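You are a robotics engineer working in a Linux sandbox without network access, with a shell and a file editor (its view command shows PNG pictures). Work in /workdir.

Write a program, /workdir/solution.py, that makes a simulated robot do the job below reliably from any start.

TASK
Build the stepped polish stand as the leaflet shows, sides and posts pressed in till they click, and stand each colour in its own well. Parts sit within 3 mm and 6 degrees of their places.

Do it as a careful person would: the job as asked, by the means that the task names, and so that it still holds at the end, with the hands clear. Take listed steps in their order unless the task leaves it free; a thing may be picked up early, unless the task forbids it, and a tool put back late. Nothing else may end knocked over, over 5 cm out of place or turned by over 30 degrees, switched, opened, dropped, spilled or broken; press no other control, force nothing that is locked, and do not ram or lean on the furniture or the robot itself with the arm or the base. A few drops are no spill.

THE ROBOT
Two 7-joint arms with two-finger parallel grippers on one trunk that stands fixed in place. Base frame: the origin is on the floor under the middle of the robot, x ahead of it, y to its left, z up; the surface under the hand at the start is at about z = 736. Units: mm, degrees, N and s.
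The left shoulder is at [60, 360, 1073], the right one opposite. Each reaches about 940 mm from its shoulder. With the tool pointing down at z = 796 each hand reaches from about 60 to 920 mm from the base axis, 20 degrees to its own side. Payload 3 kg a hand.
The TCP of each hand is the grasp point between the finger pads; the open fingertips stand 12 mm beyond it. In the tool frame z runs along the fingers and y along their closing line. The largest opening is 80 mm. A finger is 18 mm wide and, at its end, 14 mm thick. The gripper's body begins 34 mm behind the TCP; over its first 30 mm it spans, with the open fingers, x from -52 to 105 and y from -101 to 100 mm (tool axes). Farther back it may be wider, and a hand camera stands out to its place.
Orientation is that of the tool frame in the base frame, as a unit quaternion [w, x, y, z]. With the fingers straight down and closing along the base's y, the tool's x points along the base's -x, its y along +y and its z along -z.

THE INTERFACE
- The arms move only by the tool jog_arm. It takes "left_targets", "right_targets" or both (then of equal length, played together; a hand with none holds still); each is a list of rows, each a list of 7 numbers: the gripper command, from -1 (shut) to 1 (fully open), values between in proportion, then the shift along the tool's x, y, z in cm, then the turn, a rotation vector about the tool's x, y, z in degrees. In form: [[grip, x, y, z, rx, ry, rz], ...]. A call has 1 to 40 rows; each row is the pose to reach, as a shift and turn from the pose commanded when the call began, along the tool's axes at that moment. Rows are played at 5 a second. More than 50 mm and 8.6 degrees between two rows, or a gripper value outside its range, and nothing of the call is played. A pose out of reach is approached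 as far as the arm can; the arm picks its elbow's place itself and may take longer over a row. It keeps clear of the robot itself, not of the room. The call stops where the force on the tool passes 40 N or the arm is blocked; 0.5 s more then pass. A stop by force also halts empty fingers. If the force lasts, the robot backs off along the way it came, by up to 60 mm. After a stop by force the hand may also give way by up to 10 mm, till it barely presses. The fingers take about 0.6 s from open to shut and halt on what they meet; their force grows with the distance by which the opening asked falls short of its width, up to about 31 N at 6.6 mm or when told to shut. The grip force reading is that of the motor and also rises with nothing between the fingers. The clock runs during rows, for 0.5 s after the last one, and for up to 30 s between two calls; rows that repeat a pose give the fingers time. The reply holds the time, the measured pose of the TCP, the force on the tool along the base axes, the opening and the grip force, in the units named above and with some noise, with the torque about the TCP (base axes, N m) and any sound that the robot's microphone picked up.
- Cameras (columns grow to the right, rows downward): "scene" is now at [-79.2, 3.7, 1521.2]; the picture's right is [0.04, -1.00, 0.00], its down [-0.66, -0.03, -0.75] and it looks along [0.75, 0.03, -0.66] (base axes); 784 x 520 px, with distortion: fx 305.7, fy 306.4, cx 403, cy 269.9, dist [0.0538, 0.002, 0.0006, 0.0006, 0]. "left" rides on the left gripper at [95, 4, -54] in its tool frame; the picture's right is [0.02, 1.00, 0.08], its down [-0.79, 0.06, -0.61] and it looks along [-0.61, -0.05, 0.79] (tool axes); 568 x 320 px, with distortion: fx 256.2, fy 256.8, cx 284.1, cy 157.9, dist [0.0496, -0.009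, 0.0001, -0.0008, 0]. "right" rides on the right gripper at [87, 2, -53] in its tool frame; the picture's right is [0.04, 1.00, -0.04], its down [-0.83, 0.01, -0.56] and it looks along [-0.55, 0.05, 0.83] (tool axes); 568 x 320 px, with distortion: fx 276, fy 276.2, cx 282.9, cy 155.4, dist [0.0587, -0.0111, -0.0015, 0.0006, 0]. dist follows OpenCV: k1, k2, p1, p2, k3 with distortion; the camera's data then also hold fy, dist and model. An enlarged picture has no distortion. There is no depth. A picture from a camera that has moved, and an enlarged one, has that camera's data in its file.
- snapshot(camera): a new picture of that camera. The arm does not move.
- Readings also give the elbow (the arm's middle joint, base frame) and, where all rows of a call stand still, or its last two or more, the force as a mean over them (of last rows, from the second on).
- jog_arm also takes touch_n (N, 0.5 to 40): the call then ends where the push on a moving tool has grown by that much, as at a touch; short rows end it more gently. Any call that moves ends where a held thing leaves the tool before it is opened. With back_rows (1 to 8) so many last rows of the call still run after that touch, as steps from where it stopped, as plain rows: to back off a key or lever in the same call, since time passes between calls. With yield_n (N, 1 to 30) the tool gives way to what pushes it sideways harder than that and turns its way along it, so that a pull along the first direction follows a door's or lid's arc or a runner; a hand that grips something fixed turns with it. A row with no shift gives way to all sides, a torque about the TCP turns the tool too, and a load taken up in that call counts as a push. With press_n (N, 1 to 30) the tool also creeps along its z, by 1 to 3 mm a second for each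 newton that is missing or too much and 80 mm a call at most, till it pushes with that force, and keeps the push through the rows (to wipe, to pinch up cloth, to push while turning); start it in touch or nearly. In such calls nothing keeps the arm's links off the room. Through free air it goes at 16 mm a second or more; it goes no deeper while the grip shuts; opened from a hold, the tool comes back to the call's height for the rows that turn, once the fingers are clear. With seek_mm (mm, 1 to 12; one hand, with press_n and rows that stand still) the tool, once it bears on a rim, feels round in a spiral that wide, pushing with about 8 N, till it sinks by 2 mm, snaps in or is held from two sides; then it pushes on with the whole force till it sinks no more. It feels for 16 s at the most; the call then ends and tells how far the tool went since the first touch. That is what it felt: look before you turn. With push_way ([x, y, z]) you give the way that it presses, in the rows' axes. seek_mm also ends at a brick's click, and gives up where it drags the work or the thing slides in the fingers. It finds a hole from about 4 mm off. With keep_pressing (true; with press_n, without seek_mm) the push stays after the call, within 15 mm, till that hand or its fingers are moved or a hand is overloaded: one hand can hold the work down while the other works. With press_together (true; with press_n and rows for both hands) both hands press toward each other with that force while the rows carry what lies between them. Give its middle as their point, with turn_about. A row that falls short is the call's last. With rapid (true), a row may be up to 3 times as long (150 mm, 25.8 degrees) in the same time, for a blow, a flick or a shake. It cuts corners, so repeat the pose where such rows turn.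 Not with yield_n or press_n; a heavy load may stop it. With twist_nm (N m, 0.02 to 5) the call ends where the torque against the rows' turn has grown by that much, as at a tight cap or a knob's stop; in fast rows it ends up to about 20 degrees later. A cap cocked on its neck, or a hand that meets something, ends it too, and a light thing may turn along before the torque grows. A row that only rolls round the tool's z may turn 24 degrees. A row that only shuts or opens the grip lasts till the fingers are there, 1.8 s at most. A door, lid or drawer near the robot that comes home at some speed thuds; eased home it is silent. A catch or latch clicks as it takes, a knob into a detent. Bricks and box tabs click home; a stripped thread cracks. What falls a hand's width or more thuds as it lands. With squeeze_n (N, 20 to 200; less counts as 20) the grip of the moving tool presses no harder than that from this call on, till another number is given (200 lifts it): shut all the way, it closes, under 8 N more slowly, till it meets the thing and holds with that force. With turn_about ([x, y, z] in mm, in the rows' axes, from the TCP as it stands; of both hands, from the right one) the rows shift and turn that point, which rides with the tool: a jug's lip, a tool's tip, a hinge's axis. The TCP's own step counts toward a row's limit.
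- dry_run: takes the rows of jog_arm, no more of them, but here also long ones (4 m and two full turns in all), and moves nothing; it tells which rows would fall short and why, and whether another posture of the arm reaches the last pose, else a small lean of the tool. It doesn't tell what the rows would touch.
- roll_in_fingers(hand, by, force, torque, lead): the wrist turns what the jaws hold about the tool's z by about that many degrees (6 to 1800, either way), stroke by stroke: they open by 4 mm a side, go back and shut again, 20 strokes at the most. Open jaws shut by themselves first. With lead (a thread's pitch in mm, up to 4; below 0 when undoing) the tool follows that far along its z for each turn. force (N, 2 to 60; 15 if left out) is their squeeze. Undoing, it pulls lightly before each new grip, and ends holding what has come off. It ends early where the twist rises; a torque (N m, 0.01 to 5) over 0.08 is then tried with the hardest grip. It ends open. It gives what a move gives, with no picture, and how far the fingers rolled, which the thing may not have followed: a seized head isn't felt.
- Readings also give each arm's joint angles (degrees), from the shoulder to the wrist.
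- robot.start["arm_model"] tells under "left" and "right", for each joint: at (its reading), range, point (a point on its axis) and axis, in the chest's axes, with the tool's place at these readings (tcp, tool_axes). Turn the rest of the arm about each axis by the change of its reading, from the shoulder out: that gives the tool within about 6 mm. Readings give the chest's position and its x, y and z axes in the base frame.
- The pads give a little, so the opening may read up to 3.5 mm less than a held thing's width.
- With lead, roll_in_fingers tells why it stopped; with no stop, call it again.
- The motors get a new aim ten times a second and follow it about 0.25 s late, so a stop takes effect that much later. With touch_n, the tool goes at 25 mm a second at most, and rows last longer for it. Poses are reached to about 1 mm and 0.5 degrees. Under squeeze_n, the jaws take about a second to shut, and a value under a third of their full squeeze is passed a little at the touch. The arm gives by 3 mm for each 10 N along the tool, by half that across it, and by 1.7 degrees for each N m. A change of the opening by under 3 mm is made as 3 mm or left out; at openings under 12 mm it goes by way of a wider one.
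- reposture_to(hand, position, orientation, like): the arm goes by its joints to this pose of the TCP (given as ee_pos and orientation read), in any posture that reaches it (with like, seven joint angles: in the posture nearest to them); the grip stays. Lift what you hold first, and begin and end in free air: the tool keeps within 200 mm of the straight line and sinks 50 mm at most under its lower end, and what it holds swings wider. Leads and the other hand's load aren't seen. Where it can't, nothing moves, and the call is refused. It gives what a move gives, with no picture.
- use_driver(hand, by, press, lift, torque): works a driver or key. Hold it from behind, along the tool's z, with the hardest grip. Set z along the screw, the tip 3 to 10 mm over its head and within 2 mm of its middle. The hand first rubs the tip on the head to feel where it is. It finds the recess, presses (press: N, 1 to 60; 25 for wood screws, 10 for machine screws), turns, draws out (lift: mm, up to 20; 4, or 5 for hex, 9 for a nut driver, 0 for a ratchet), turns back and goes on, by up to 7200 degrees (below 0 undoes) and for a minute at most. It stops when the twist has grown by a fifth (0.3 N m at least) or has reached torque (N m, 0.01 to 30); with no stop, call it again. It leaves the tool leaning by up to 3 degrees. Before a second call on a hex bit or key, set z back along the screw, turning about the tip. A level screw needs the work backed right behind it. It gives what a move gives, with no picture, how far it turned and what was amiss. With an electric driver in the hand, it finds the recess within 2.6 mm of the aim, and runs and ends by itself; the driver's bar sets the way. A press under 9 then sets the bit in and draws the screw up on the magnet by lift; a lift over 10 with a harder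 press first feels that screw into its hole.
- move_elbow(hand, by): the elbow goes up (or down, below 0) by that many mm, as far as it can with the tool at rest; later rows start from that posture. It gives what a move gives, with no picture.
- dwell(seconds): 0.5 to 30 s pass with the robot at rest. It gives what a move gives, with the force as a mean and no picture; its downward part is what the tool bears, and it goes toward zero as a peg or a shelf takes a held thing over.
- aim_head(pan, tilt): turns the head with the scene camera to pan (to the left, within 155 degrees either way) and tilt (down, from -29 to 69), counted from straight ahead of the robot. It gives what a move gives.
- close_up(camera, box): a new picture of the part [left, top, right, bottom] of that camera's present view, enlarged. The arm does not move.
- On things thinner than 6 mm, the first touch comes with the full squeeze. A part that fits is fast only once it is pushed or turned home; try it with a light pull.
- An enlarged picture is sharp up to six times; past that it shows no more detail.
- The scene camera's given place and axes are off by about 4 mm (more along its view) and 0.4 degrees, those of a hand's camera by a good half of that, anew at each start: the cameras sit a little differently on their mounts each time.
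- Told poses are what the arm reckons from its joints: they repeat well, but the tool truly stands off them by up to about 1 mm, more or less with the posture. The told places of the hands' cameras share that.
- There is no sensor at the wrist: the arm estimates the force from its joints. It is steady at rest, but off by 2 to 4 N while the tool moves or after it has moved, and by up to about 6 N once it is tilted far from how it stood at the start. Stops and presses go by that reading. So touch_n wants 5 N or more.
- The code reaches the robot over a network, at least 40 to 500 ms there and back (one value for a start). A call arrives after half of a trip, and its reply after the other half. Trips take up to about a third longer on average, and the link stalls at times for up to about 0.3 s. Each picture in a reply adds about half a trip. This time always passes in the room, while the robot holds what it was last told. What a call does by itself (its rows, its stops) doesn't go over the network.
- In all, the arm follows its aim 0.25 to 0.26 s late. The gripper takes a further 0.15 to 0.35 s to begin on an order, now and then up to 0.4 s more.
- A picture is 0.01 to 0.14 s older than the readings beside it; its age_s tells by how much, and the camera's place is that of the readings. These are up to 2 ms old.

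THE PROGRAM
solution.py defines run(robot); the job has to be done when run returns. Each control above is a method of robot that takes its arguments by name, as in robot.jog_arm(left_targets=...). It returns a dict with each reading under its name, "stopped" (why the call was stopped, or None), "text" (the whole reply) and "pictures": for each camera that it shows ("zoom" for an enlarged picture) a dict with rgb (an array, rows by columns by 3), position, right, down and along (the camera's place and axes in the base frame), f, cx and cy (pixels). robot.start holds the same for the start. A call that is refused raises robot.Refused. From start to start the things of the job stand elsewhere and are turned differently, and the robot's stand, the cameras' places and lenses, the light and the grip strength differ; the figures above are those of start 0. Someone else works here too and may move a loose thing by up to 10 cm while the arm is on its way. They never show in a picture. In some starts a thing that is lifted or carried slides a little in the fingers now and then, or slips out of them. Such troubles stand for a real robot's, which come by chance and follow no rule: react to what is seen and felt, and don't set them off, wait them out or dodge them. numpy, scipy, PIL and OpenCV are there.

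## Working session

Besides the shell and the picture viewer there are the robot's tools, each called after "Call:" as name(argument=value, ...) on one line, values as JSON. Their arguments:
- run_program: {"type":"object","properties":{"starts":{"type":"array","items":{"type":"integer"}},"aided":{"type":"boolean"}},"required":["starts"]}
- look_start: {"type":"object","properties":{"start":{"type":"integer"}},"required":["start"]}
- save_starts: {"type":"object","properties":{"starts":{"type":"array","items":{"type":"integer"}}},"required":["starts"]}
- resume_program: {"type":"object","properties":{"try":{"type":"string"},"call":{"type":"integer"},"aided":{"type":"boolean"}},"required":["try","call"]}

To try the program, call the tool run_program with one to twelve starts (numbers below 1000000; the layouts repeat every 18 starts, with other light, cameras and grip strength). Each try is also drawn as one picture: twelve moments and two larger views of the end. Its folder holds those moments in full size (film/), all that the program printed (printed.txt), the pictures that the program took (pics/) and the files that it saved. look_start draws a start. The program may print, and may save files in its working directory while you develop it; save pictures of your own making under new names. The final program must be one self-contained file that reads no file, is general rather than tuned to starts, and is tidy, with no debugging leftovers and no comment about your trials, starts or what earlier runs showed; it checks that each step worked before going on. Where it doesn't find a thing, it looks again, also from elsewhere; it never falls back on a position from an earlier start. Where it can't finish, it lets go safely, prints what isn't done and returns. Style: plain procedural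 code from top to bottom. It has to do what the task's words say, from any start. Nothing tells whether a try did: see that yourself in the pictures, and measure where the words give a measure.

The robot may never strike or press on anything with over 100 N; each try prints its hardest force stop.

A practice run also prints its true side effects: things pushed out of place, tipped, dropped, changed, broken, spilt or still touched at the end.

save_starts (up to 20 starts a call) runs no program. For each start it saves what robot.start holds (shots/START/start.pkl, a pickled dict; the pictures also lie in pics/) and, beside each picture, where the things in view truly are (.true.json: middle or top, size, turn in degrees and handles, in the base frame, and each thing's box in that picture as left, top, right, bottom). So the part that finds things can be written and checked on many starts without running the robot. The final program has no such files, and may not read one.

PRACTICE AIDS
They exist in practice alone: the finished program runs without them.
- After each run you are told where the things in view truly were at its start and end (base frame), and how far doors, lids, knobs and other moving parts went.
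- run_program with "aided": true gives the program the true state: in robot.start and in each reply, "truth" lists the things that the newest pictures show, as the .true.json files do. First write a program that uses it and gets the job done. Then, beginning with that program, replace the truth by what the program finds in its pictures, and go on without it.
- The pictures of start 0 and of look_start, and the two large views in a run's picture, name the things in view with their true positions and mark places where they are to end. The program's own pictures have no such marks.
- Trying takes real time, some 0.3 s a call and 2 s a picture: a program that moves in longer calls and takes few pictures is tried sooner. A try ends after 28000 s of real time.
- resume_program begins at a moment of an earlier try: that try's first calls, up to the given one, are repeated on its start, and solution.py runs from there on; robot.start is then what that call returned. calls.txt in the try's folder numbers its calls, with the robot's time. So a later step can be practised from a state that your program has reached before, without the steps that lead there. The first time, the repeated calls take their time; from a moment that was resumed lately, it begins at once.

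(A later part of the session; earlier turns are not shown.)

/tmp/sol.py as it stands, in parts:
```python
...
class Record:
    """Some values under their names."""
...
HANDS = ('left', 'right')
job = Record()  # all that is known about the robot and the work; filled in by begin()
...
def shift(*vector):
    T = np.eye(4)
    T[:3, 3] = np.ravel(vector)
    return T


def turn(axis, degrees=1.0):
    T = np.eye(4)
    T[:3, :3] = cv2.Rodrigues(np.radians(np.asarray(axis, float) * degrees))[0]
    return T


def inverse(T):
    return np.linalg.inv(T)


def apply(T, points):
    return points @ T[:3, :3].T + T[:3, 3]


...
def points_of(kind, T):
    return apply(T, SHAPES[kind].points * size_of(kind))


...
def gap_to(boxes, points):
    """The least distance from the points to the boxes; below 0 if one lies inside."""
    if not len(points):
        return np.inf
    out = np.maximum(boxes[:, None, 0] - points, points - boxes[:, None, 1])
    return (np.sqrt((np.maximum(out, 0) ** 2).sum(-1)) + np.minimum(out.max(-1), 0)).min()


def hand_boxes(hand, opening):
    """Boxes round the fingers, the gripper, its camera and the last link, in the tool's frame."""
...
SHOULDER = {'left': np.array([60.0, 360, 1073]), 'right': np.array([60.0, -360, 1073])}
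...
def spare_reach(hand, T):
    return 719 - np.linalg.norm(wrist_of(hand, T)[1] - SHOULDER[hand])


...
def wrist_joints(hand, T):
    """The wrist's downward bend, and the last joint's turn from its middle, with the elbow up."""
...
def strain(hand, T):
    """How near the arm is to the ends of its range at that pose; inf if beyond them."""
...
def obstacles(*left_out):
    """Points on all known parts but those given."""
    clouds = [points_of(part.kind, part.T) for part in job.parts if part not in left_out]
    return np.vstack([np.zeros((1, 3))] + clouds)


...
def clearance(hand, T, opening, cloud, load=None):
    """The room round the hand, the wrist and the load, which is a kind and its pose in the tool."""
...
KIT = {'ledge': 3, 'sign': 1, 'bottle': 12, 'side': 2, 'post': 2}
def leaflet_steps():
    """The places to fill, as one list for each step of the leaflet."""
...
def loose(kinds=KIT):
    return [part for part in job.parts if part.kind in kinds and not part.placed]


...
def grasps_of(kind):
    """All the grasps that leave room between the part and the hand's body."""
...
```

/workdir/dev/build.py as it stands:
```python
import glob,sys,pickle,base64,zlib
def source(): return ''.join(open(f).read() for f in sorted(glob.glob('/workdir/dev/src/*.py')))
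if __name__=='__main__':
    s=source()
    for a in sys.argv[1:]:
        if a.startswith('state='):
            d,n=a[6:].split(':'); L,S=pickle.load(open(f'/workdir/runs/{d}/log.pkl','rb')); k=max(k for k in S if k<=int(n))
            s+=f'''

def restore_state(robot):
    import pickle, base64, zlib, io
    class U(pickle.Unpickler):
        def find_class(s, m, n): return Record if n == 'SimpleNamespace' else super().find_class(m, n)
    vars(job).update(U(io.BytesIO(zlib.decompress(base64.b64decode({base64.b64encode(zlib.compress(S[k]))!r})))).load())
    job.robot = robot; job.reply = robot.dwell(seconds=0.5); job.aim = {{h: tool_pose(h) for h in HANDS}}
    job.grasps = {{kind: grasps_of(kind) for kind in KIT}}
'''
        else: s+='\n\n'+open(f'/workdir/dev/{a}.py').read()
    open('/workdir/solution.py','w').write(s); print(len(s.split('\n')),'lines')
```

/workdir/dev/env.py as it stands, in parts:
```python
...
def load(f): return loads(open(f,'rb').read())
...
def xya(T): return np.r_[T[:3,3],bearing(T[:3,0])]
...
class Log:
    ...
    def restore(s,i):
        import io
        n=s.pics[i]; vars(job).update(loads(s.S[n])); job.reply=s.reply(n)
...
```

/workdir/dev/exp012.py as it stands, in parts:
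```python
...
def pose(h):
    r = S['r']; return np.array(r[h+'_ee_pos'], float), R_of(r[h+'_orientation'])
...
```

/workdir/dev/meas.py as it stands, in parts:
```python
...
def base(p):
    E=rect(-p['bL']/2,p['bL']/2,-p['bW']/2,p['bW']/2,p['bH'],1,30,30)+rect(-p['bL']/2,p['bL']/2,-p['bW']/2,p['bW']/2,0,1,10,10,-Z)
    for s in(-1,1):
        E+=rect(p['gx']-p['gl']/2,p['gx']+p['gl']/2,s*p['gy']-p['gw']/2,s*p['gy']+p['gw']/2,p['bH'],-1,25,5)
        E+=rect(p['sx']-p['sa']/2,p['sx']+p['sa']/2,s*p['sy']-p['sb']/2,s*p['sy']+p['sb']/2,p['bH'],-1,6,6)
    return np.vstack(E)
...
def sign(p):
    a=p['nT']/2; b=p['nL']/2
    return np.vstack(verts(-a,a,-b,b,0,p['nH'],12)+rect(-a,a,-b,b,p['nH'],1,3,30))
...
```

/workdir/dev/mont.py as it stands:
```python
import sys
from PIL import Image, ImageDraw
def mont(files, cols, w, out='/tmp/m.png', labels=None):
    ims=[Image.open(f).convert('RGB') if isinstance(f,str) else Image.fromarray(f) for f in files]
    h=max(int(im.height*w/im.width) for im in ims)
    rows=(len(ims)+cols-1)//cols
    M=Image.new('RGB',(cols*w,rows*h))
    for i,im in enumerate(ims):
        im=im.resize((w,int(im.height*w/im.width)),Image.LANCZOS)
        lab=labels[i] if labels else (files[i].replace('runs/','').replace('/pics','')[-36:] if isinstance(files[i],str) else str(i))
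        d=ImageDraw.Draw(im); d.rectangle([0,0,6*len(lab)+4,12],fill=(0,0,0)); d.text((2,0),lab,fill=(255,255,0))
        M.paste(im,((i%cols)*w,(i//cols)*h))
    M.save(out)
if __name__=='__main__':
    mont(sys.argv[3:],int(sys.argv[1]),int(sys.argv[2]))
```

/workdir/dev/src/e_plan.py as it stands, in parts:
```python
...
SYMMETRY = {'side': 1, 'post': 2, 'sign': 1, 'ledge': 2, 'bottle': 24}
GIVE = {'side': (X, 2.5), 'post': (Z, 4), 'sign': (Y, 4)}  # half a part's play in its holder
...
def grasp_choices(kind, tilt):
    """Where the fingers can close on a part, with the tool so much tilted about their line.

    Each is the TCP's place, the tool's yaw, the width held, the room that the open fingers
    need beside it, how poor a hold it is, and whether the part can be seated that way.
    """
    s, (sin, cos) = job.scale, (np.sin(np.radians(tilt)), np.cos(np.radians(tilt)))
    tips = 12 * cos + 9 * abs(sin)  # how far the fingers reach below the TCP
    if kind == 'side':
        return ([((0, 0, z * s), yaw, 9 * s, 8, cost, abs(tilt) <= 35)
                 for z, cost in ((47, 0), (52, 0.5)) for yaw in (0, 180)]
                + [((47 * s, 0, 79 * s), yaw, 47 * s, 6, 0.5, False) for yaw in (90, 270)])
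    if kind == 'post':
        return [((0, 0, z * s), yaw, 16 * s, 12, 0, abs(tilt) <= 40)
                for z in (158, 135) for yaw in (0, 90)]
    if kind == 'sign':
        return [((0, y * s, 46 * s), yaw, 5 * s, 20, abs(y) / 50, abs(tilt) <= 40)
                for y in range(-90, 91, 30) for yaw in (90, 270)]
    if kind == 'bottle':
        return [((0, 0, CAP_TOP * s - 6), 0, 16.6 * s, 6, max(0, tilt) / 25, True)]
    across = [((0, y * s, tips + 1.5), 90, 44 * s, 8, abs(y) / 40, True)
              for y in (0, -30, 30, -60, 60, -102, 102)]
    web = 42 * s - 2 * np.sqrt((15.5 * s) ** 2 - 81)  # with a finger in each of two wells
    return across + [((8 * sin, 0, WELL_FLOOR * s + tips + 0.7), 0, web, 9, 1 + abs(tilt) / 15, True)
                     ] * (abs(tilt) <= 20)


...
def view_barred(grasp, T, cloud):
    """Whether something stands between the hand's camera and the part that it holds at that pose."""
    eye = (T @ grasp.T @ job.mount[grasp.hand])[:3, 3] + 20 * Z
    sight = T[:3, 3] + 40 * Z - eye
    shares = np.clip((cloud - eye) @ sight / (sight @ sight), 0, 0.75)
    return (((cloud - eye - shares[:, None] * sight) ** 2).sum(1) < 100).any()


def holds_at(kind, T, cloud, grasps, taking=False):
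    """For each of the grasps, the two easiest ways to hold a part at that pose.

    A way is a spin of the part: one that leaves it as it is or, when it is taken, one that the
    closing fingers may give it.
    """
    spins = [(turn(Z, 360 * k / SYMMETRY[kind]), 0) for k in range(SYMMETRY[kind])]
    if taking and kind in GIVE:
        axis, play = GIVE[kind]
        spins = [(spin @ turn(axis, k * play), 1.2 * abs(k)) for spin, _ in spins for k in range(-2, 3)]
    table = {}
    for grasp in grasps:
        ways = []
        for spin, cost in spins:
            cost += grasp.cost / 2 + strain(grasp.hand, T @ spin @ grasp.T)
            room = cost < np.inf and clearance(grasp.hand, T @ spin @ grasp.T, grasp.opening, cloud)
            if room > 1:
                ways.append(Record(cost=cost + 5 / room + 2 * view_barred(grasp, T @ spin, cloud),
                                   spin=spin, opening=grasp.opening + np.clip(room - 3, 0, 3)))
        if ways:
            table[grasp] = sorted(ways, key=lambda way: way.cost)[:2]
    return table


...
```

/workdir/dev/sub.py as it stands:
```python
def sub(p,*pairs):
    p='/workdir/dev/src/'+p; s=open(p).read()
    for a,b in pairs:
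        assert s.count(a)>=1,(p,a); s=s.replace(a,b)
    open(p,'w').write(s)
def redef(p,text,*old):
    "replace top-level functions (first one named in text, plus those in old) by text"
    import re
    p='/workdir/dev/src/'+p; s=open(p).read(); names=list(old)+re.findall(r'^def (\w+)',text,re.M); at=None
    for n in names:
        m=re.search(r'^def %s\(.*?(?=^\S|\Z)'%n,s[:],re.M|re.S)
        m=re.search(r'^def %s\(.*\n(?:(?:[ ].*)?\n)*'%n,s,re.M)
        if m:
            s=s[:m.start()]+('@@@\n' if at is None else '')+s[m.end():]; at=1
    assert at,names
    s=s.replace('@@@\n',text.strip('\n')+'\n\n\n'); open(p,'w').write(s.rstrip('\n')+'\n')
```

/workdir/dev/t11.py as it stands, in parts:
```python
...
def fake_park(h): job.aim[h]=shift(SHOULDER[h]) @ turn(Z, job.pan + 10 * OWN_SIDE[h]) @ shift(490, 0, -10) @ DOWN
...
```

Call:
run_program(starts=[4,6,8], aided=true)

```text
start 4: the program ran to its end; ended at 94 s after 27 calls; force stops 0; side effects: none; picture: runs/021_start4/film.png
truly, at the start (base frame, mm): header sign middle [847.0, 140.0, 771.0], turned 82.0 degrees; bottle ledge middle [621.0, 161.0, 753.0], turned 99.0 degrees; white tester bottle middle [615.0, -267.0, 782.0], turned 154.0 degrees; beige tester bottle middle [664.0, -256.0, 782.0], turned -36.0 degrees; pink tester bottle middle [578.0, -243.0, 782.0], turned 117.0 degrees; red tester bottle middle [648.0, -457.0, 782.0], turned -60.0 degrees; bottle ledge middle [703.0, 173.0, 753.0], turned 86.0 degrees; green tester bottle middle [547.0, -295.0, 782.0], turned -173.0 degrees; black tester bottle middle [557.0, -351.0, 782.0], turned 178.0 degrees; yellow tester bottle middle [614.0, -411.0, 782.0], turned -50.0 degrees; purple tester bottle middle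 [543.0, -428.0, 782.0], turned -131.0 degrees; bottle ledge middle [777.0, 165.0, 753.0], turned 79.0 degrees; orange tester bottle middle [654.0, -384.0, 782.0], turned 18.0 degrees; teal tester bottle middle [626.0, -310.0, 782.0], turned -75.0 degrees; brown tester bottle middle [614.0, -365.0, 782.0], turned 119.0 degrees; blue tester bottle middle [678.0, -317.0, 782.0], turned 111.0 degrees
truly, at the end (base frame, mm): header sign middle [847.0, 140.0, 771.0], turned 82.0 degrees; bottle ledge middle [621.0, 161.0, 753.0], turned 99.0 degrees; white tester bottle middle [615.0, -267.0, 782.0], turned 154.0 degrees; beige tester bottle middle [664.0, -256.0, 782.0], turned -36.0 degrees; pink tester bottle middle [578.0, -243.0, 782.0], turned 117.0 degrees; red tester bottle middle [648.0, -457.0, 782.0], turned -60.0 degrees; bottle ledge middle [703.0, 173.0, 753.0], turned 86.0 degrees; green tester bottle middle [547.0, -295.0, 782.0], turned -173.0 degrees; black tester bottle middle [557.0, -351.0, 782.0], turned 178.0 degrees; yellow tester bottle middle [614.0, -411.0, 782.0], turned -50.0 degrees; purple tester bottle middle [543.0, -428.0, 782.0], turned -131.0 degrees; bottle ledge middle [777.0, 165.0, 753.0], turned 79.0 degrees; orange tester bottle middle [654.0, -384.0, 782.0], turned 18.0 degrees; teal tester bottle middle [626.0, -310.0, 782.0], turned -75.0 degrees; brown tester bottle middle [614.0, -365.0, 782.0], turned 119.0 degrees; blue tester bottle middle [678.0, -317.0, 782.0], turned 111.0 degrees

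start 6: the program ran to its end; ended at 97 s after 27 calls; force stops 0; side effects: none; picture: runs/021_start6/film.png
truly, at the start (base frame, mm): header sign middle [885.0, 84.0, 766.0], turned 77.0 degrees; bottle ledge middle [665.0, 149.0, 747.0], turned -110.0 degrees; black tester bottle middle [576.0, -265.0, 777.0], turned 151.0 degrees; beige tester bottle middle [679.0, -353.0, 777.0], turned -138.0 degrees; pink tester bottle middle [602.0, -400.0, 777.0], turned 62.0 degrees; red tester bottle middle [539.0, -334.0, 777.0], turned -151.0 degrees; bottle ledge middle [751.0, 122.0, 747.0], turned 78.0 degrees; white tester bottle middle [625.0, -267.0, 777.0], turned -83.0 degrees; orange tester bottle middle [663.0, -400.0, 777.0], turned -93.0 degrees; blue tester bottle middle [610.0, -361.0, 777.0], turned -139.0 degrees; teal tester bottle middle [560.0, -384.0, 777.0], turned 59.0 degrees; bottle ledge middle [809.0, 80.0, 747.0], turned 72.0 degrees; green tester bottle middle [586.0, -484.0, 777.0], turned 141.0 degrees; purple tester bottle middle [518.0, -484.0, 777.0], turned 164.0 degrees; brown tester bottle middle [693.0, -307.0, 777.0], turned -48.0 degrees; yellow tester bottle middle [655.0, -482.0, 777.0], turned 91.0 degrees
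truly, at the end (base frame, mm): header sign middle [885.0, 84.0, 766.0], turned 77.0 degrees; bottle ledge middle [665.0, 149.0, 747.0], turned -110.0 degrees; black tester bottle middle [576.0, -265.0, 777.0], turned 151.0 degrees; beige tester bottle middle [679.0, -353.0, 777.0], turned -138.0 degrees; pink tester bottle middle [602.0, -400.0, 777.0], turned 62.0 degrees; red tester bottle middle [539.0, -334.0, 777.0], turned -151.0 degrees; bottle ledge middle [751.0, 122.0, 747.0], turned 78.0 degrees; white tester bottle middle [625.0, -267.0, 777.0], turned -83.0 degrees; orange tester bottle middle [663.0, -400.0, 777.0], turned -93.0 degrees; blue tester bottle middle [610.0, -361.0, 777.0], turned -139.0 degrees; teal tester bottle middle [560.0, -384.0, 777.0], turned 59.0 degrees; bottle ledge middle [809.0, 80.0, 747.0], turned 72.0 degrees; green tester bottle middle [586.0, -484.0, 777.0], turned 141.0 degrees; purple tester bottle middle [518.0, -484.0, 777.0], turned 164.0 degrees; brown tester bottle middle [693.0, -307.0, 777.0], turned -48.0 degrees; yellow tester bottle middle [655.0, -482.0, 777.0], turned 91.0 degrees

start 8: the program ran to its end; ended at 95 s after 27 calls; force stops 0; side effects: none; picture: runs/021_start8/film.png
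truly, at the start (base frame, mm): header sign middle [585.0, 645.0, 768.0], turned 121.0 degrees; bottle ledge middle [417.0, 528.0, 749.0], turned -59.0 degrees; green tester bottle middle [708.0, 253.0, 778.0], turned 165.0 degrees; beige tester bottle middle [772.0, 149.0, 778.0], turned -25.0 degrees; pink tester bottle middle [786.0, 96.0, 778.0], turned 164.0 degrees; red tester bottle middle [658.0, 163.0, 778.0], turned 25.0 degrees; bottle ledge middle [473.0, 571.0, 749.0], turned 118.0 degrees; blue tester bottle middle [699.0, 45.0, 778.0], turned -51.0 degrees; teal tester bottle middle [602.0, 184.0, 778.0], turned -100.0 degrees; black tester bottle middle [662.0, 96.0, 778.0], turned -167.0 degrees; orange tester bottle middle [741.0, 39.0, 778.0], turned 62.0 degrees; bottle ledge middle [523.0, 620.0, 749.0], turned 127.0 degrees; purple tester bottle middle [623.0, 121.0, 778.0], turned 136.0 degrees; white tester bottle middle [702.0, 108.0, 778.0], turned 176.0 degrees; brown tester bottle middle [639.0, 210.0, 778.0], turned 153.0 degrees; yellow tester bottle middle [745.0, 193.0, 778.0], turned 162.0 degrees
truly, at the end (base frame, mm): header sign middle [585.0, 645.0, 768.0], turned 121.0 degrees; bottle ledge middle [417.0, 528.0, 749.0], turned -59.0 degrees; green tester bottle middle [708.0, 253.0, 778.0], turned 165.0 degrees; beige tester bottle middle [772.0, 149.0, 778.0], turned -25.0 degrees; pink tester bottle middle [786.0, 96.0, 778.0], turned 164.0 degrees; red tester bottle middle [658.0, 163.0, 778.0], turned 25.0 degrees; bottle ledge middle [473.0, 571.0, 749.0], turned 118.0 degrees; blue tester bottle middle [699.0, 45.0, 778.0], turned -51.0 degrees; teal tester bottle middle [602.0, 184.0, 778.0], turned -100.0 degrees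; black tester bottle middle [662.0, 96.0, 778.0], turned -167.0 degrees; orange tester bottle middle [741.0, 39.0, 778.0], turned 62.0 degrees; bottle ledge middle [523.0, 620.0, 749.0], turned 127.0 degrees; purple tester bottle middle [623.0, 121.0, 778.0], turned 136.0 degrees; white tester bottle middle [702.0, 108.0, 778.0], turned 176.0 degrees; brown tester bottle middle [639.0, 210.0, 778.0], turned 153.0 degrees; yellow tester bottle middle [745.0, 193.0, 778.0], turned 162.0 degrees
```

```bash
cd /workdir/dev; for s in 4 6 8; do cat ../runs/021_start$s/printed.txt | cut -c1-150 | grep -v '^ *$'; done; cat > mkjob.py <<'E'
from env import *
import types
Record.__reduce__ = lambda s: (types.SimpleNamespace, (), vars(s))
for d in sys.argv[1:]:
    G=Log(d); G.restore(len(G.pics)-1); st=int(d.split('start')[1])
    pickle.dump({k:v for k,v in vars(job).items()},open(f'jobs/job{st}.pkl','wb'))
    print(d,job.scale,[(p.kind,xya(p.T).round(0).tolist()) for p in job.parts if p.kind not in('bottle','ledge')])
    print([l[2]['text'][:150] for l in G.L if l[0]=='dry_run'])
E
python3 mkjob.py 021_start4 021_start6 021_start8; python3 t11.py 20 4 6 8 | sed 's/bott://g'; python3 - <<'E'
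from env import *
G=Log('021_start6')
for n in G.pics[-4:]: print(n,G.L[n][0],G.L[n][1],[t['name'] if 'name' in t else t for t in G.L[n][2].get('truth',[])][:20])
print(G.L[G.pics[-3]][2]['truth'][:2], [k for k in G.L[5][2]])
E
```

```text
[18 47s] stand from head 0.99 [-0.11 -0.05  0.    0.    0.    0.  ]
[23 58s] missing {}
[27 91s] PLAN sign 4.64
cpu 55
[18 49s] stand from head 0.99 [-0.31 -0.03  0.    0.    0.   -0.02]
[23 60s] missing {}
[27 93s] PLAN side 2.82
cpu 56
[18 46s] stand from head 0.99 [-0.22 -0.    0.    0.    0.    0.  ]
[23 57s] missing {}
[27 91s] PLAN side 2.85
cpu 59
021_start4 0.9425349955822335 [('base', [723.0, -100.0, 747.0, -8.0]), ('sign', [847.0, 140.0, 747.0, -8.0]), ('side', [717.0, -310.0, 747.0, 80.0]), ('side', [787.0, -333.0, 747.0, 82.0]), ('post', [762.0, -432.0, 747.0, 100.0]), ('post', [714.0, -447.0, 747.0, 170.0]), ('leaflet', [924.0, -129.0, 749.0, 5.0])]
['every row is in reach']
021_start6 0.9657915835878981 [('base', [737.0, -150.0, 740.0, -13.0]), ('sign', [885.0, 84.0, 740.0, -13.0]), ('side', [726.0, -380.0, 740.0, 77.0]), ('side', [782.0, -393.0, 740.0, 77.0]), ('post', [698.0, -503.0, 740.0, 166.0]), ('post', [754.0, -516.0, 740.0, 73.0]), ('leaflet', [895.0, -199.0, 743.0, -17.0])]
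['every row is in reach']
021_start8 0.9307911088344016 [('base', [640.0, 385.0, 742.0, 31.0]), ('sign', [585.0, 646.0, 742.0, 31.0]), ('side', [786.0, 218.0, 742.0, 122.0]), ('side', [825.0, 231.0, 742.0, 124.0]), ('post', [897.0, 172.0, 742.0, 35.0]), ('post', [849.0, 115.0, 742.0, 117.0]), ('leaflet', [790.0, 475.0, 748.0, 23.0])]
['every row is in reach']
== 4 -8 sign>:l4.6/t15/w5/y0/r6,161 side:r2.2/t10/w8/y0/r80,78 side>:r1.7/t0/w44/y0/r134,167 side:r0.8/t5/w8/y0/r133,160 post:r0.8/t20/w15/y0/r212,58 post:r0.5/t5/w15/y0/r118,67 sign:r0.7/t15/w5/y0/r206,52 ledg:l1.7/t5/w41/y0/r208,55 ledg:l3.0/t10/w17/y0/r159,41 ledg:l6.8/t40/w41/y96/r30,40 l2.0/t30 l2.0/t30 r2.0/t30 l3.3/t40 r0.7/t10 r1.8/t20 r1.4/t20 r1.2/t10 r0.7/t10 r1.7/t20 r1.4/t10 r1.2/t10  26s
== 6 -13 side:r2.8/t10/w9/y0/r141,78 side>:r1.6/t5/w45/y0/r89,226 side:r0.7/t5/w9/y0/r200,164 post:r0.8/t20/w15/y0/r219,58 post:r0.5/t5/w15/y0/r96,80 FAIL no way was found to fetch the sign 5s
== 8 31 side:l2.9/t5/w8/y0/r15,287 side:l2.0/t5/w8/y0/r51,196 post:l1.1/t30/w15/y0/r46,219 post:l2.9/t30/w15/y0/r11,213 sign:l0.4/t0/w5/y0/r203,160 ledg:l1.5/t0/w41/y0/r263,269 ledg:l2.0/t0/w17/y0/r329,236 ledg:l6.6/t35/w41/y95/r355,259 l3.3/t10 l3.5/t30 l4.4/t20 l3.5/t30 l0.8/t10 l1.9/t0 l1.8/t10 l1.6/t10 l0.7/t10 l1.9/t0 l1.5/t10 l1.5/t0  31s
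20 snapshot {'camera': 'left'} ['header sign', 'bottle ledge', 'black tester bottle', 'beige tester bottle', 'pink tester bottle', 'red tester bottle', 'bottle ledge', 'white tester bottle', 'orange tester bottle', 'blue tester bottle', 'teal tester bottle', 'bottle ledge', 'green tester bottle', 'purple tester bottle', 'brown tester bottle', 'yellow tester bottle']
23 snapshot {'camera': 'right'} ['header sign', 'bottle ledge', 'black tester bottle', 'beige tester bottle', 'pink tester bottle', 'red tester bottle', 'bottle ledge', 'white tester bottle', 'orange tester bottle', 'blue tester bottle', 'teal tester bottle', 'bottle ledge', 'green tester bottle', 'purple tester bottle', 'brown tester bottle', 'yellow tester bottle']
25 close_up {'camera': 'scene', 'box': [280, 131, 465, 253]} ['header sign', 'bottle ledge', 'black tester bottle', 'beige tester bottle', 'pink tester bottle', 'red tester bottle', 'bottle ledge', 'white tester bottle', 'orange tester bottle', 'blue tester bottle', 'teal tester bottle', 'bottle ledge', 'green tester bottle', 'purple tester bottle', 'brown tester bottle', 'yellow tester bottle']
26 snapshot {'camera': 'scene'} ['header sign', 'bottle ledge', 'black tester bottle', 'beige tester bottle', 'pink tester bottle', 'red tester bottle', 'bottle ledge', 'white tester bottle', 'orange tester bottle', 'blue tester bottle', 'teal tester bottle', 'bottle ledge', 'green tester bottle', 'purple tester bottle', 'brown tester bottle', 'yellow tester bottle']
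[{'name': 'header sign', 'centre': [885.0, 84.0, 766.0], 'size': [193.0, 5.0, 52.0], 'yaw': 77.0, 'tilt': 0, 'foot_top_z': [740.0, 792.0]}, {'name': 'bottle ledge', 'centre': [665.0, 149.0, 747.0], 'size': [218.0, 42.0, 14.0], 'yaw': -110.0, 'tilt': 0, 'foot_top_z': [740.0, 753.0]}] ['stopped', 'text', '4.17 times; it has an f, cx and cy of its own', 'truth', 'pictures']
```

```bash
cd /workdir/dev && cat > t19.py <<'E'
from t11 import *
def ld(st):
    vars(job).update(load(f"jobs/job{st}.pkl")); [setattr(p,"tried",[]) for p in job.parts]; job.floor=job.base.T[2,3]-3
    job.steps=leaflet_steps(); job.slots=sum(job.steps,[]); job.grasps={k:grasps_of(k) for k in KIT}
    for h in HANDS: fake_park(h)
if __name__=='__main__':
  for st in (6,1):
    ld(st); p=loose(['sign'])[0]; s=job.scale; cloud=obstacles(p); print(st,xya(p.T)); own=points_of('sign',np.eye(4))
    for h,y,z in (('right',-90,46),('right',-96,48),('right',-99,50),('left',0,48),('left',90,48)):
      for lean in (0,4,8,12):
        out=[]
        for tilt in range(-70,71,5):
          for yaw in (90,270):
            g=shift(0,y*s,z*s)@turn(Z,yaw)@turn(Y,180+tilt); T=p.T@turn(Y,-lean)@g
            out.append((round(spare_reach(h,T),1),tilt,yaw,round(clearance(h,T,25,cloud)),round(gap_to(hand_boxes(h,5)[6:],apply(inverse(g),own))),np.round(wrist_joints(h,T)).tolist()))
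        print(h,y,z,lean,[tuple(map(lambda v: float(v) if not isinstance(v,list) else v,o)) for o in sorted([o for o in out if o[3]>1 and o[4]>2],reverse=True)[:2]])
  for st in (10,11):
   ld(st)
   for p in loose(['side','post']): print(p.kind,xya(p.T),[round(np.linalg.norm((p.T[:3,3]-SHOULDER[h])[:2])) for h in HANDS])
   for p in loose(['side']):
    cloud=obstacles(*loose(['side']))
    out=[(round(spare_reach(g.hand,p.T@g.T)),g.hand,round(g.width),round(np.degrees(np.arccos(-g.T[2,2]))),round(clearance(g.hand,p.T@g.T,g.opening,cloud)),np.round(wrist_joints(g.hand,p.T@g.T)).tolist()) for g in job.grasps['side']]
    print(sorted(out,reverse=True)[:10])
E
python3 t19.py
```

```text
6 [885.3   83.96 739.84 -13.12]
right -90 46 0 [(-14.8, 55.0, 270.0, 3.0, 22.0, [20.0, -132.0]), (-16.3, 50.0, 270.0, 5.0, 22.0, [25.0, -137.0])]
right -90 46 4 [(-7.4, 55.0, 270.0, 2.0, 22.0, [18.0, -129.0]), (-8.2, 50.0, 270.0, 7.0, 22.0, [23.0, -135.0])]
right -90 46 8 [(-0.7, 50.0, 270.0, 5.0, 22.0, [20.0, -131.0]), (-1.8, 45.0, 270.0, 11.0, 22.0, [26.0, -138.0])]
right -90 46 12 [(6.2, 50.0, 270.0, 4.0, 22.0, [13.0, -125.0]), (5.6, 45.0, 270.0, 8.0, 22.0, [18.0, -131.0])]
right -96 48 0 [(-11.5, 55.0, 270.0, 2.0, 28.0, [20.0, -132.0]), (-13.0, 50.0, 270.0, 5.0, 27.0, [25.0, -137.0])]
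right -96 48 4 [(-3.9, 55.0, 270.0, 2.0, 28.0, [18.0, -129.0]), (-4.7, 50.0, 270.0, 8.0, 27.0, [23.0, -134.0])]
right -96 48 8 [(3.0, 50.0, 270.0, 6.0, 27.0, [17.0, -128.0]), (1.9, 45.0, 270.0, 12.0, 27.0, [22.0, -135.0])]
right -96 48 12 [(10.0, 50.0, 270.0, 4.0, 27.0, [12.0, -123.0]), (9.5, 45.0, 270.0, 9.0, 27.0, [16.0, -130.0])]
right -99 50 0 [(-9.7, 55.0, 270.0, 2.0, 31.0, [20.0, -132.0]), (-11.1, 50.0, 270.0, 5.0, 31.0, [25.0, -137.0])]
right -99 50 4 [(-1.9, 55.0, 270.0, 5.0, 31.0, [18.0, -129.0]), (-2.7, 50.0, 270.0, 10.0, 31.0, [23.0, -134.0])]
right -99 50 8 [(5.4, 55.0, 270.0, 3.0, 31.0, [12.0, -121.0]), (5.1, 50.0, 270.0, 9.0, 31.0, [16.0, -127.0])]
right -99 50 12 [(12.3, 50.0, 270.0, 6.0, 31.0, [11.0, -122.0]), (12.1, 55.0, 270.0, 2.0, 31.0, [7.0, -116.0])]
left 0 48 0 [(-64.7, 15.0, 90.0, 25.0, 22.0, [66.0, 132.0]), (-64.7, -15.0, 270.0, 25.0, 16.0, [66.0, -48.0])]
left 0 48 4 [(-48.7, 15.0, 90.0, 25.0, 22.0, [62.0, 131.0]), (-48.7, -15.0, 270.0, 25.0, 16.0, [62.0, -49.0])]
left 0 48 8 [(-33.2, 10.0, 90.0, 24.0, 24.0, [61.0, 134.0]), (-33.2, -10.0, 270.0, 24.0, 24.0, [61.0, -46.0])]
left 0 48 12 [(-18.5, 10.0, 90.0, 21.0, 24.0, [56.0, 133.0]), (-18.5, -10.0, 270.0, 21.0, 24.0, [56.0, -47.0])]
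left 90 48 0 [(-63.5, 0.0, 270.0, 25.0, 28.0, [72.0, -45.0]), (-63.5, 0.0, 90.0, 25.0, 28.0, [72.0, 135.0])]
left 90 48 4 [(-46.9, 0.0, 270.0, 23.0, 28.0, [68.0, -45.0]), (-46.9, 0.0, 90.0, 23.0, 28.0, [68.0, 135.0])]
left 90 48 8 [(-31.0, 0.0, 270.0, 20.0, 28.0, [63.0, -45.0]), (-31.0, 0.0, 90.0, 20.0, 28.0, [63.0, 135.0])]
left 90 48 12 [(-16.0, 0.0, 270.0, 17.0, 28.0, [58.0, -45.0]), (-16.0, 0.0, 90.0, 17.0, 28.0, [58.0, 135.0])]
1 [867.65 101.48 752.56 -12.52]
right -90 46 0 [(-2.4, 55.0, 270.0, 2.0, 22.0, [20.0, -134.0]), (-4.1, 50.0, 270.0, 2.0, 22.0, [25.0, -138.0])]
right -90 46 4 [(5.0, 55.0, 270.0, 2.0, 22.0, [14.0, -126.0]), (3.9, 50.0, 270.0, 6.0, 22.0, [19.0, -132.0])]
right -90 46 8 [(11.4, 50.0, 270.0, 5.0, 22.0, [14.0, -127.0]), (10.0, 45.0, 270.0, 11.0, 22.0, [19.0, -133.0])]
right -90 46 12 [(18.2, 50.0, 270.0, 4.0, 22.0, [10.0, -123.0]), (17.4, 45.0, 270.0, 8.0, 22.0, [14.0, -130.0])]
right -96 48 0 [(1.0, 55.0, 270.0, 2.0, 27.0, [17.0, -131.0]), (-0.7, 50.0, 270.0, 3.0, 27.0, [24.0, -137.0])]
right -96 48 4 [(8.5, 55.0, 270.0, 3.0, 27.0, [12.0, -124.0]), (7.5, 50.0, 270.0, 8.0, 27.0, [17.0, -130.0])]
right -96 48 8 [(15.1, 50.0, 270.0, 6.0, 27.0, [13.0, -126.0]), (13.8, 45.0, 270.0, 12.0, 27.0, [18.0, -132.0])]
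right -96 48 12 [(22.1, 50.0, 270.0, 4.0, 27.0, [9.0, -122.0]), (21.3, 45.0, 270.0, 9.0, 27.0, [13.0, -129.0])]
right -99 50 0 [(2.9, 55.0, 270.0, 4.0, 31.0, [16.0, -129.0]), (1.1, 50.0, 270.0, 6.0, 31.0, [22.0, -135.0])]
right -99 50 4 [(10.6, 55.0, 270.0, 5.0, 31.0, [12.0, -124.0]), (9.5, 50.0, 270.0, 11.0, 31.0, [17.0, -130.0])]
right -99 50 8 [(17.8, 55.0, 270.0, 3.0, 31.0, [8.0, -119.0]), (17.3, 50.0, 270.0, 9.0, 31.0, [13.0, -125.0])]
right -99 50 12 [(24.5, 50.0, 270.0, 6.0, 31.0, [8.0, -121.0]), (24.4, 55.0, 270.0, 2.0, 31.0, [5.0, -115.0])]
left 0 48 0 [(-41.5, 15.0, 90.0, 25.0, 22.0, [67.0, 132.0]), (-41.5, -15.0, 270.0, 25.0, 17.0, [67.0, -48.0])]
left 0 48 4 [(-25.3, 15.0, 90.0, 25.0, 22.0, [63.0, 131.0]), (-25.3, 10.0, 90.0, 25.0, 24.0, [66.0, 134.0])]
left 0 48 8 [(-9.6, 10.0, 90.0, 25.0, 24.0, [61.0, 133.0]), (-9.6, -10.0, 270.0, 25.0, 24.0, [61.0, -47.0])]
left 0 48 12 [(5.2, 10.0, 90.0, 25.0, 24.0, [50.0, 132.0]), (5.2, -10.0, 270.0, 25.0, 24.0, [50.0, -48.0])]
left 90 48 0 [(-40.5, 5.0, 270.0, 25.0, 26.0, [72.0, -43.0]), (-40.5, 0.0, 270.0, 25.0, 28.0, [73.0, -46.0])]
left 90 48 4 [(-23.7, 0.0, 270.0, 25.0, 28.0, [68.0, -46.0]), (-23.7, 0.0, 90.0, 25.0, 28.0, [68.0, 134.0])]
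left 90 48 8 [(-7.7, 0.0, 270.0, 25.0, 28.0, [64.0, -46.0]), (-7.7, 0.0, 90.0, 25.0, 28.0, [64.0, 134.0])]
left 90 48 12 [(7.4, 0.0, 270.0, 24.0, 28.0, [51.0, -46.0]), (7.4, 0.0, 90.0, 24.0, 28.0, [51.0, 134.0])]
side [845.85 -39.01 747.62 103.19] [881, 849]
side [903.58 -25.39 747.62 103.18] [927, 908]
post [ 875.11 -164.19  747.62   12.57] [969, 838]
post [ 932.73 -150.48  747.62   13.04] [1011, 898]
[(52, 'right', 46, 55, -6, [-13.0, 86.0]), (52, 'right', 46, 55, -7, [-13.0, -94.0]), (51, 'right', 46, 50, 0, [-6.0, 96.0]), (51, 'right', 46, 50, -5, [-6.0, -84.0]), (50, 'right', 46, 60, -26, [-19.0, 69.0]), (50, 'right', 46, 60, -26, [-19.0, -111.0]), (49, 'right', 46, 45, 3, [1.0, 103.0]), (49, 'right', 46, 45, -3, [1.0, -77.0]), (48, 'left', 46, 60, -13, [-6.0, 143.0]), (48, 'left', 46, 60, -13, [-6.0, -37.0])]
[(4, 'left', 46, 60, -22, [4.0, 130.0]), (4, 'left', 46, 60, -22, [4.0, -50.0]), (2, 'left', 46, 55, -13, [11.0, -58.0]), (2, 'left', 46, 55, -17, [11.0, 122.0]), (-1, 'left', 46, 50, 0, [20.0, -67.0]), (-1, 'left', 46, 50, -13, [20.0, 113.0]), (-4, 'right', 46, 55, -20, [8.0, 101.0]), (-4, 'right', 46, 55, -20, [8.0, -79.0]), (-5, 'right', 46, 60, -22, [2.0, 91.0]), (-5, 'right', 46, 60, -22, [2.0, -89.0])]
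side [821.07 -21.67 744.    99.46] [851, 833]
side [901.08 -12.76 744.   103.46] [920, 910]
post [ 870.37 -124.08  744.     11.66] [944, 844]
post [ 931.21 -138.39  744.    106.86] [1004, 899]
[(77, 'left', 46, 60, -9, [-13.0, -36.0]), (77, 'left', 46, 60, -16, [-13.0, 144.0]), (75, 'left', 46, 55, -3, [-8.0, -44.0]), (75, 'left', 46, 55, -15, [-8.0, 136.0]), (73, 'left', 46, 50, 0, [-2.0, -52.0]), (73, 'left', 46, 50, -11, [-2.0, 128.0]), (69, 'left', 46, 45, 4, [4.0, -60.0]), (69, 'left', 46, 45, -12, [4.0, 120.0]), (64, 'left', 46, 40, 7, [10.0, -67.0]), (64, 'left', 46, 40, -12, [10.0, 113.0])]
[(10, 'left', 46, 60, -15, [1.0, -48.0]), (10, 'left', 46, 60, -21, [1.0, 132.0]), (8, 'left', 46, 55, -11, [7.0, -56.0]), (8, 'left', 46, 55, -21, [7.0, 124.0]), (5, 'left', 46, 50, 0, [14.0, -63.0]), (5, 'left', 46, 50, -23, [14.0, 117.0]), (2, 'left', 46, 45, 15, [22.0, -71.0]), (2, 'left', 46, 45, -25, [22.0, 109.0]), (-3, 'left', 46, 40, 25, [31.0, -78.0]), (-3, 'left', 46, 40, -24, [31.0, 102.0])]
```

```bash
cd /workdir/dev && python3 - <<'E'
from sub import *
sub('e_plan.py',("""                + [((47 * s, 0, 79 * s), yaw, 47 * s, 6, 0.5, False) for yaw in (90, 270)])""",
"""                + [((47 * s, y * np.sign(tilt * yaw), 79 * s), yaw, 47 * s, 6, 0.5 + y / 3, False)
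                   for y in (0, 9)[:1 + (abs(tilt) >= 35)] for yaw in (90, -90)])"""),
("""        return [((0, y * s, 46 * s), yaw, 5 * s, 20, abs(y) / 50, abs(tilt) <= 40)
                for y in range(-90, 91, 30) for yaw in (90, 270)]""",
"""        return [((0, y * s, (46 + 4 * (abs(y) > 90)) * s), yaw, 5 * s, 20, abs(y) / 50,
                 abs(tilt) <= 40 and abs(y) <= 90)
                for y in (-99, *range(-90, 91, 30), 99) for yaw in (90, 270)]"""))
redef('e_plan.py','''
def holds_at(kind, T, cloud, grasps, taking=False):
    """For each of the grasps, the two easiest ways to hold a part at that pose.

    A way is a spin of the part: one that leaves it as it is or, when it is taken, one that the
    closing fingers may give it.
    """
    table, (axis, play) = {}, GIVE.get(kind, (Z, 0))
    for grasp in grasps:
        ways, gives = [], taking and play and abs(grasp.T[:3, 1] @ axis) < 0.5
        for k, give in itertools.product(range(SYMMETRY[kind]), range(-2, 3) if gives else [0]):
            spin = turn(Z, 360 * k / SYMMETRY[kind]) @ turn(axis, give * play)
            cost = 1.2 * abs(give) + grasp.cost / 2 + strain(grasp.hand, T @ spin @ grasp.T)
            room = cost < np.inf and clearance(grasp.hand, T @ spin @ grasp.T, grasp.opening, cloud)
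            if room > 1:
                ways.append(Record(cost=cost + 5 / room + 2 * view_barred(grasp, T @ spin, cloud),
                                   spin=spin, opening=grasp.opening + np.clip(room - 3, 0, 3)))
        if ways:
            table[grasp] = sorted(ways, key=lambda way: way.cost)[:2]
    return table
''')
E
(python3 t11.py 5 6 1 4 13 9 12 > /tmp/a.txt &  python3 t11.py 5 10 11 7 14 > /tmp/b.txt; wait); cat /tmp/a.txt /tmp/b.txt; python3 - <<'E'
from t19 import *
ld(10); p=loose(['side'])[1]
for g in job.grasps['side']:
    T=p.T@g.T
    if spare_reach(g.hand,T)>0 and g.width>20:
        print(g.hand,round(spare_reach(g.hand,T),1),g.T[:3,3],round(np.degrees(np.arcsin(g.T[2,0]))),strain(g.hand,T),[(q.kind,round(clearance(g.hand,T,g.opening,points_of(q.kind,q.T)))) for q in job.parts if q is not p and clearance(g.hand,T,g.opening,points_of(q.kind,q.T))<clearance(g.hand,T,g.opening,np.zeros((1,3)))],round(clearance(g.hand,T,g.opening,np.zeros((1,3)))))
E
```

```text
== 6 -13 side:r2.8/t10/w9/y0/r141,78 side>:r1.6/t5/w45/y0/r89,226 side:r0.7/t5/w9/y0/r200,164 post:r0.8/t20/w15/y0/r219,58 post:r0.5/t5/w15/y0/r96,80 FAIL no way was found to fetch the sign 5s
== 1 -12 sign>:r10.5/t35/w5/y-96/r11,271 side:r1.7/t10/w9/y0/r117,87 side:r2.5/t5/w9/y0/r174,178 post:r0.7/t15/w15/y0/r219,53 post:r0.5/t5/w15/y0/r126,91 sign:r0.8/t10/w5/y0/r191,56  10s
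== 4 -8 sign>:l4.6/t15/w5/y0/r6,161 side:r2.2/t10/w8/y0/r80,78 side>:r1.7/t0/w44/y0/r134,167 side:r0.8/t5/w8/y0/r133,160 post:r0.8/t20/w15/y0/r212,58 post:r0.5/t5/w15/y0/r118,67 sign:r0.7/t15/w5/y0/r206,52  11s
== 13 -10 sign>:l4.9/t20/w5/y0/r7,149 side:r2.4/t5/w9/y0/r80,62 side>:r1.7/t0/w45/y0/r138,167 side:r0.8/t5/w9/y0/r132,161 post:r0.9/t15/w15/y0/r200,40 post:r0.5/t5/w15/y0/r90,75 sign:r1.0/t10/w5/y0/r228,42  10s
== 9 -7 sign>:l4.7/t10/w5/y0/r7,163 side:r2.3/t15/w9/y0/r126,76 side:r2.4/t10/w9/y0/r92,163 post:r1.0/t20/w15/y0/r202,42 post:r0.6/t10/w15/y0/r106,78 sign:r1.0/t20/w5/y0/r203,43  9s
== 12 -8 sign>:l3.6/t0/w5/y0/r7,145 side:r1.9/t15/w8/y0/r126,67 side:r4.2/t10/w8/y0/r77,155 post:r1.6/t30/w15/y0/r125,57 post:r0.6/t10/w15/y0/r112,73 sign:r1.0/t20/w5/y0/r192,39  10s
== 10 13 side>:r2.7/t30/w46/y0/r30,78 side:l0.4/t5/w9/y0/r229,157 FAIL no way was found to fetch the right side 4s
== 11 14 side>:l2.1/t25/w46/y0/r42,193 side:l0.5/t5/w9/y0/r97,161 side>:l8.3/t45/w46/y9/r9,68 side:l1.2/t10/w9/y0/r259,82 post>:r1.5/t30/w16/y0/r53,131 post:l0.5/t10/w16/y0/r176,90 post>:r3.3/t40/w16/y0/r17,125 post:l0.8/t20/w16/y0/r245,57 sign:l0.8/t15/w5/y0/r78,48  12s
== 7 12 side:r4.6/t15/w9/y0/r32,60 side>:l3.6/t30/w45/y0/r18,182 side:l0.5/t5/w9/y0/r127,194 post:r4.1/t30/w15/y0/r135,15 post>:r1.5/t30/w15/y0/r50,157 post:l0.4/t0/w15/y0/r220,92 sign:l0.5/t5/w5/y0/r115,68  10s
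== 14 14 side>:l1.9/t20/w45/y0/r44,219 side:l0.5/t5/w9/y0/r132,198 side>:l3.4/t35/w45/y0/r28,233 side:l1.0/t5/w9/y0/r132,102 post:r3.0/t35/w15/y0/r104,18 post>:r1.8/t35/w15/y0/r45,165 post:l0.4/t0/w15/y0/r219,98 sign:l0.6/t15/w5/y0/r135,89  11s
left 3.8 [46.47  0.   78.12] -60 3.50079436617644 [('bottle', -22), ('bottle', -17), ('side', -10)] -8
left 10.6 [46.47  9.   78.12] -60 3.1717658178800354 [('bottle', -25), ('bottle', -16), ('side', -11)] -8
left 1.8 [46.47  0.   78.12] -55 inf [('bottle', -2), ('bottle', -13), ('bottle', -3), ('bottle', -17), ('side', -8)] 1
left 8.6 [46.47  9.   78.12] -55 2.532408441612511 [('bottle', -2), ('bottle', -15), ('bottle', -6), ('bottle', -15), ('side', -9)] 1
left 5.7 [46.47  9.   78.12] -50 2.359674488121828 [('bottle', -2), ('bottle', -1), ('bottle', -4), ('bottle', -11), ('side', -8)] 12
left 1.8 [46.47  9.   78.12] -45 inf [('bottle', 19), ('bottle', -2), ('bottle', 16), ('bottle', -5), ('bottle', -10), ('side', -4)] 22
left 1.8 [46.47  9.   78.12] 45 inf [('bottle', 16), ('bottle', 10), ('side', -7)] 25
left 5.7 [46.47  9.   78.12] 50 2.2971040374310605 [('bottle', -1), ('bottle', 22), ('bottle', 4), ('side', -8)] 25
left 1.8 [46.47  0.   78.12] 55 inf [('bottle', -13), ('bottle', 7), ('bottle', 3), ('side', -14)] 25
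left 8.6 [46.47  9.   78.12] 55 2.2822688656214045 [('bottle', 21), ('bottle', -15), ('bottle', 14), ('bottle', -1), ('side', -9)] 25
left 3.8 [46.47  0.   78.12] 60 3.059359480313524 [('bottle', 23), ('bottle', -22), ('bottle', 2), ('bottle', -3), ('side', -14)] 25
left 10.6 [46.47  9.   78.12] 60 2.5982228863796726 [('bottle', 18), ('bottle', -25), ('bottle', 9), ('bottle', -6), ('side', -11)] 25
right 3.0 [46.47  9.   78.12] -60 4.017294827578629 [('bottle', -11), ('bottle', -22), ('bottle', -27), ('bottle', -12), ('side', -11)] -10
right 4.1 [46.47  9.   78.12] -55 3.2522497594864213 [('bottle', -6), ('bottle', -22), ('bottle', -5), ('bottle', -5), ('bottle', -12), ('side', -9)] 0
right 3.5 [46.47  9.   78.12] -50 2.7951324504904433 [('bottle', -6), ('bottle', -6), ('bottle', -3), ('bottle', -8), ('side', -8)] 10
right 1.1 [46.47  9.   78.12] -45 inf [('bottle', 14), ('bottle', -6), ('bottle', 14), ('bottle', -1), ('bottle', -7), ('side', -4)] 21
right 1.1 [46.47  9.   78.12] 45 inf [('bottle', 14), ('bottle', 10), ('side', -7)] 25
right 3.5 [46.47  9.   78.12] 50 2.795132450490443 [('bottle', 14), ('bottle', -6), ('bottle', 17), ('bottle', 22), ('bottle', 4), ('side', -8)] 25
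right 4.1 [46.47  9.   78.12] 55 3.252249759486434 [('bottle', 0), ('bottle', 21), ('bottle', -22), ('bottle', -5), ('bottle', 17), ('bottle', 17), ('bottle', -1), ('side', -9)] 25
right 3.0 [46.47  9.   78.12] 60 4.017294827578622 [('bottle', 17), ('bottle', -11), ('bottle', 18), ('bottle', -22), ('bottle', -27), ('bottle', 18), ('bottle', 1), ('bottle', -6), ('side', -11)] 25
```

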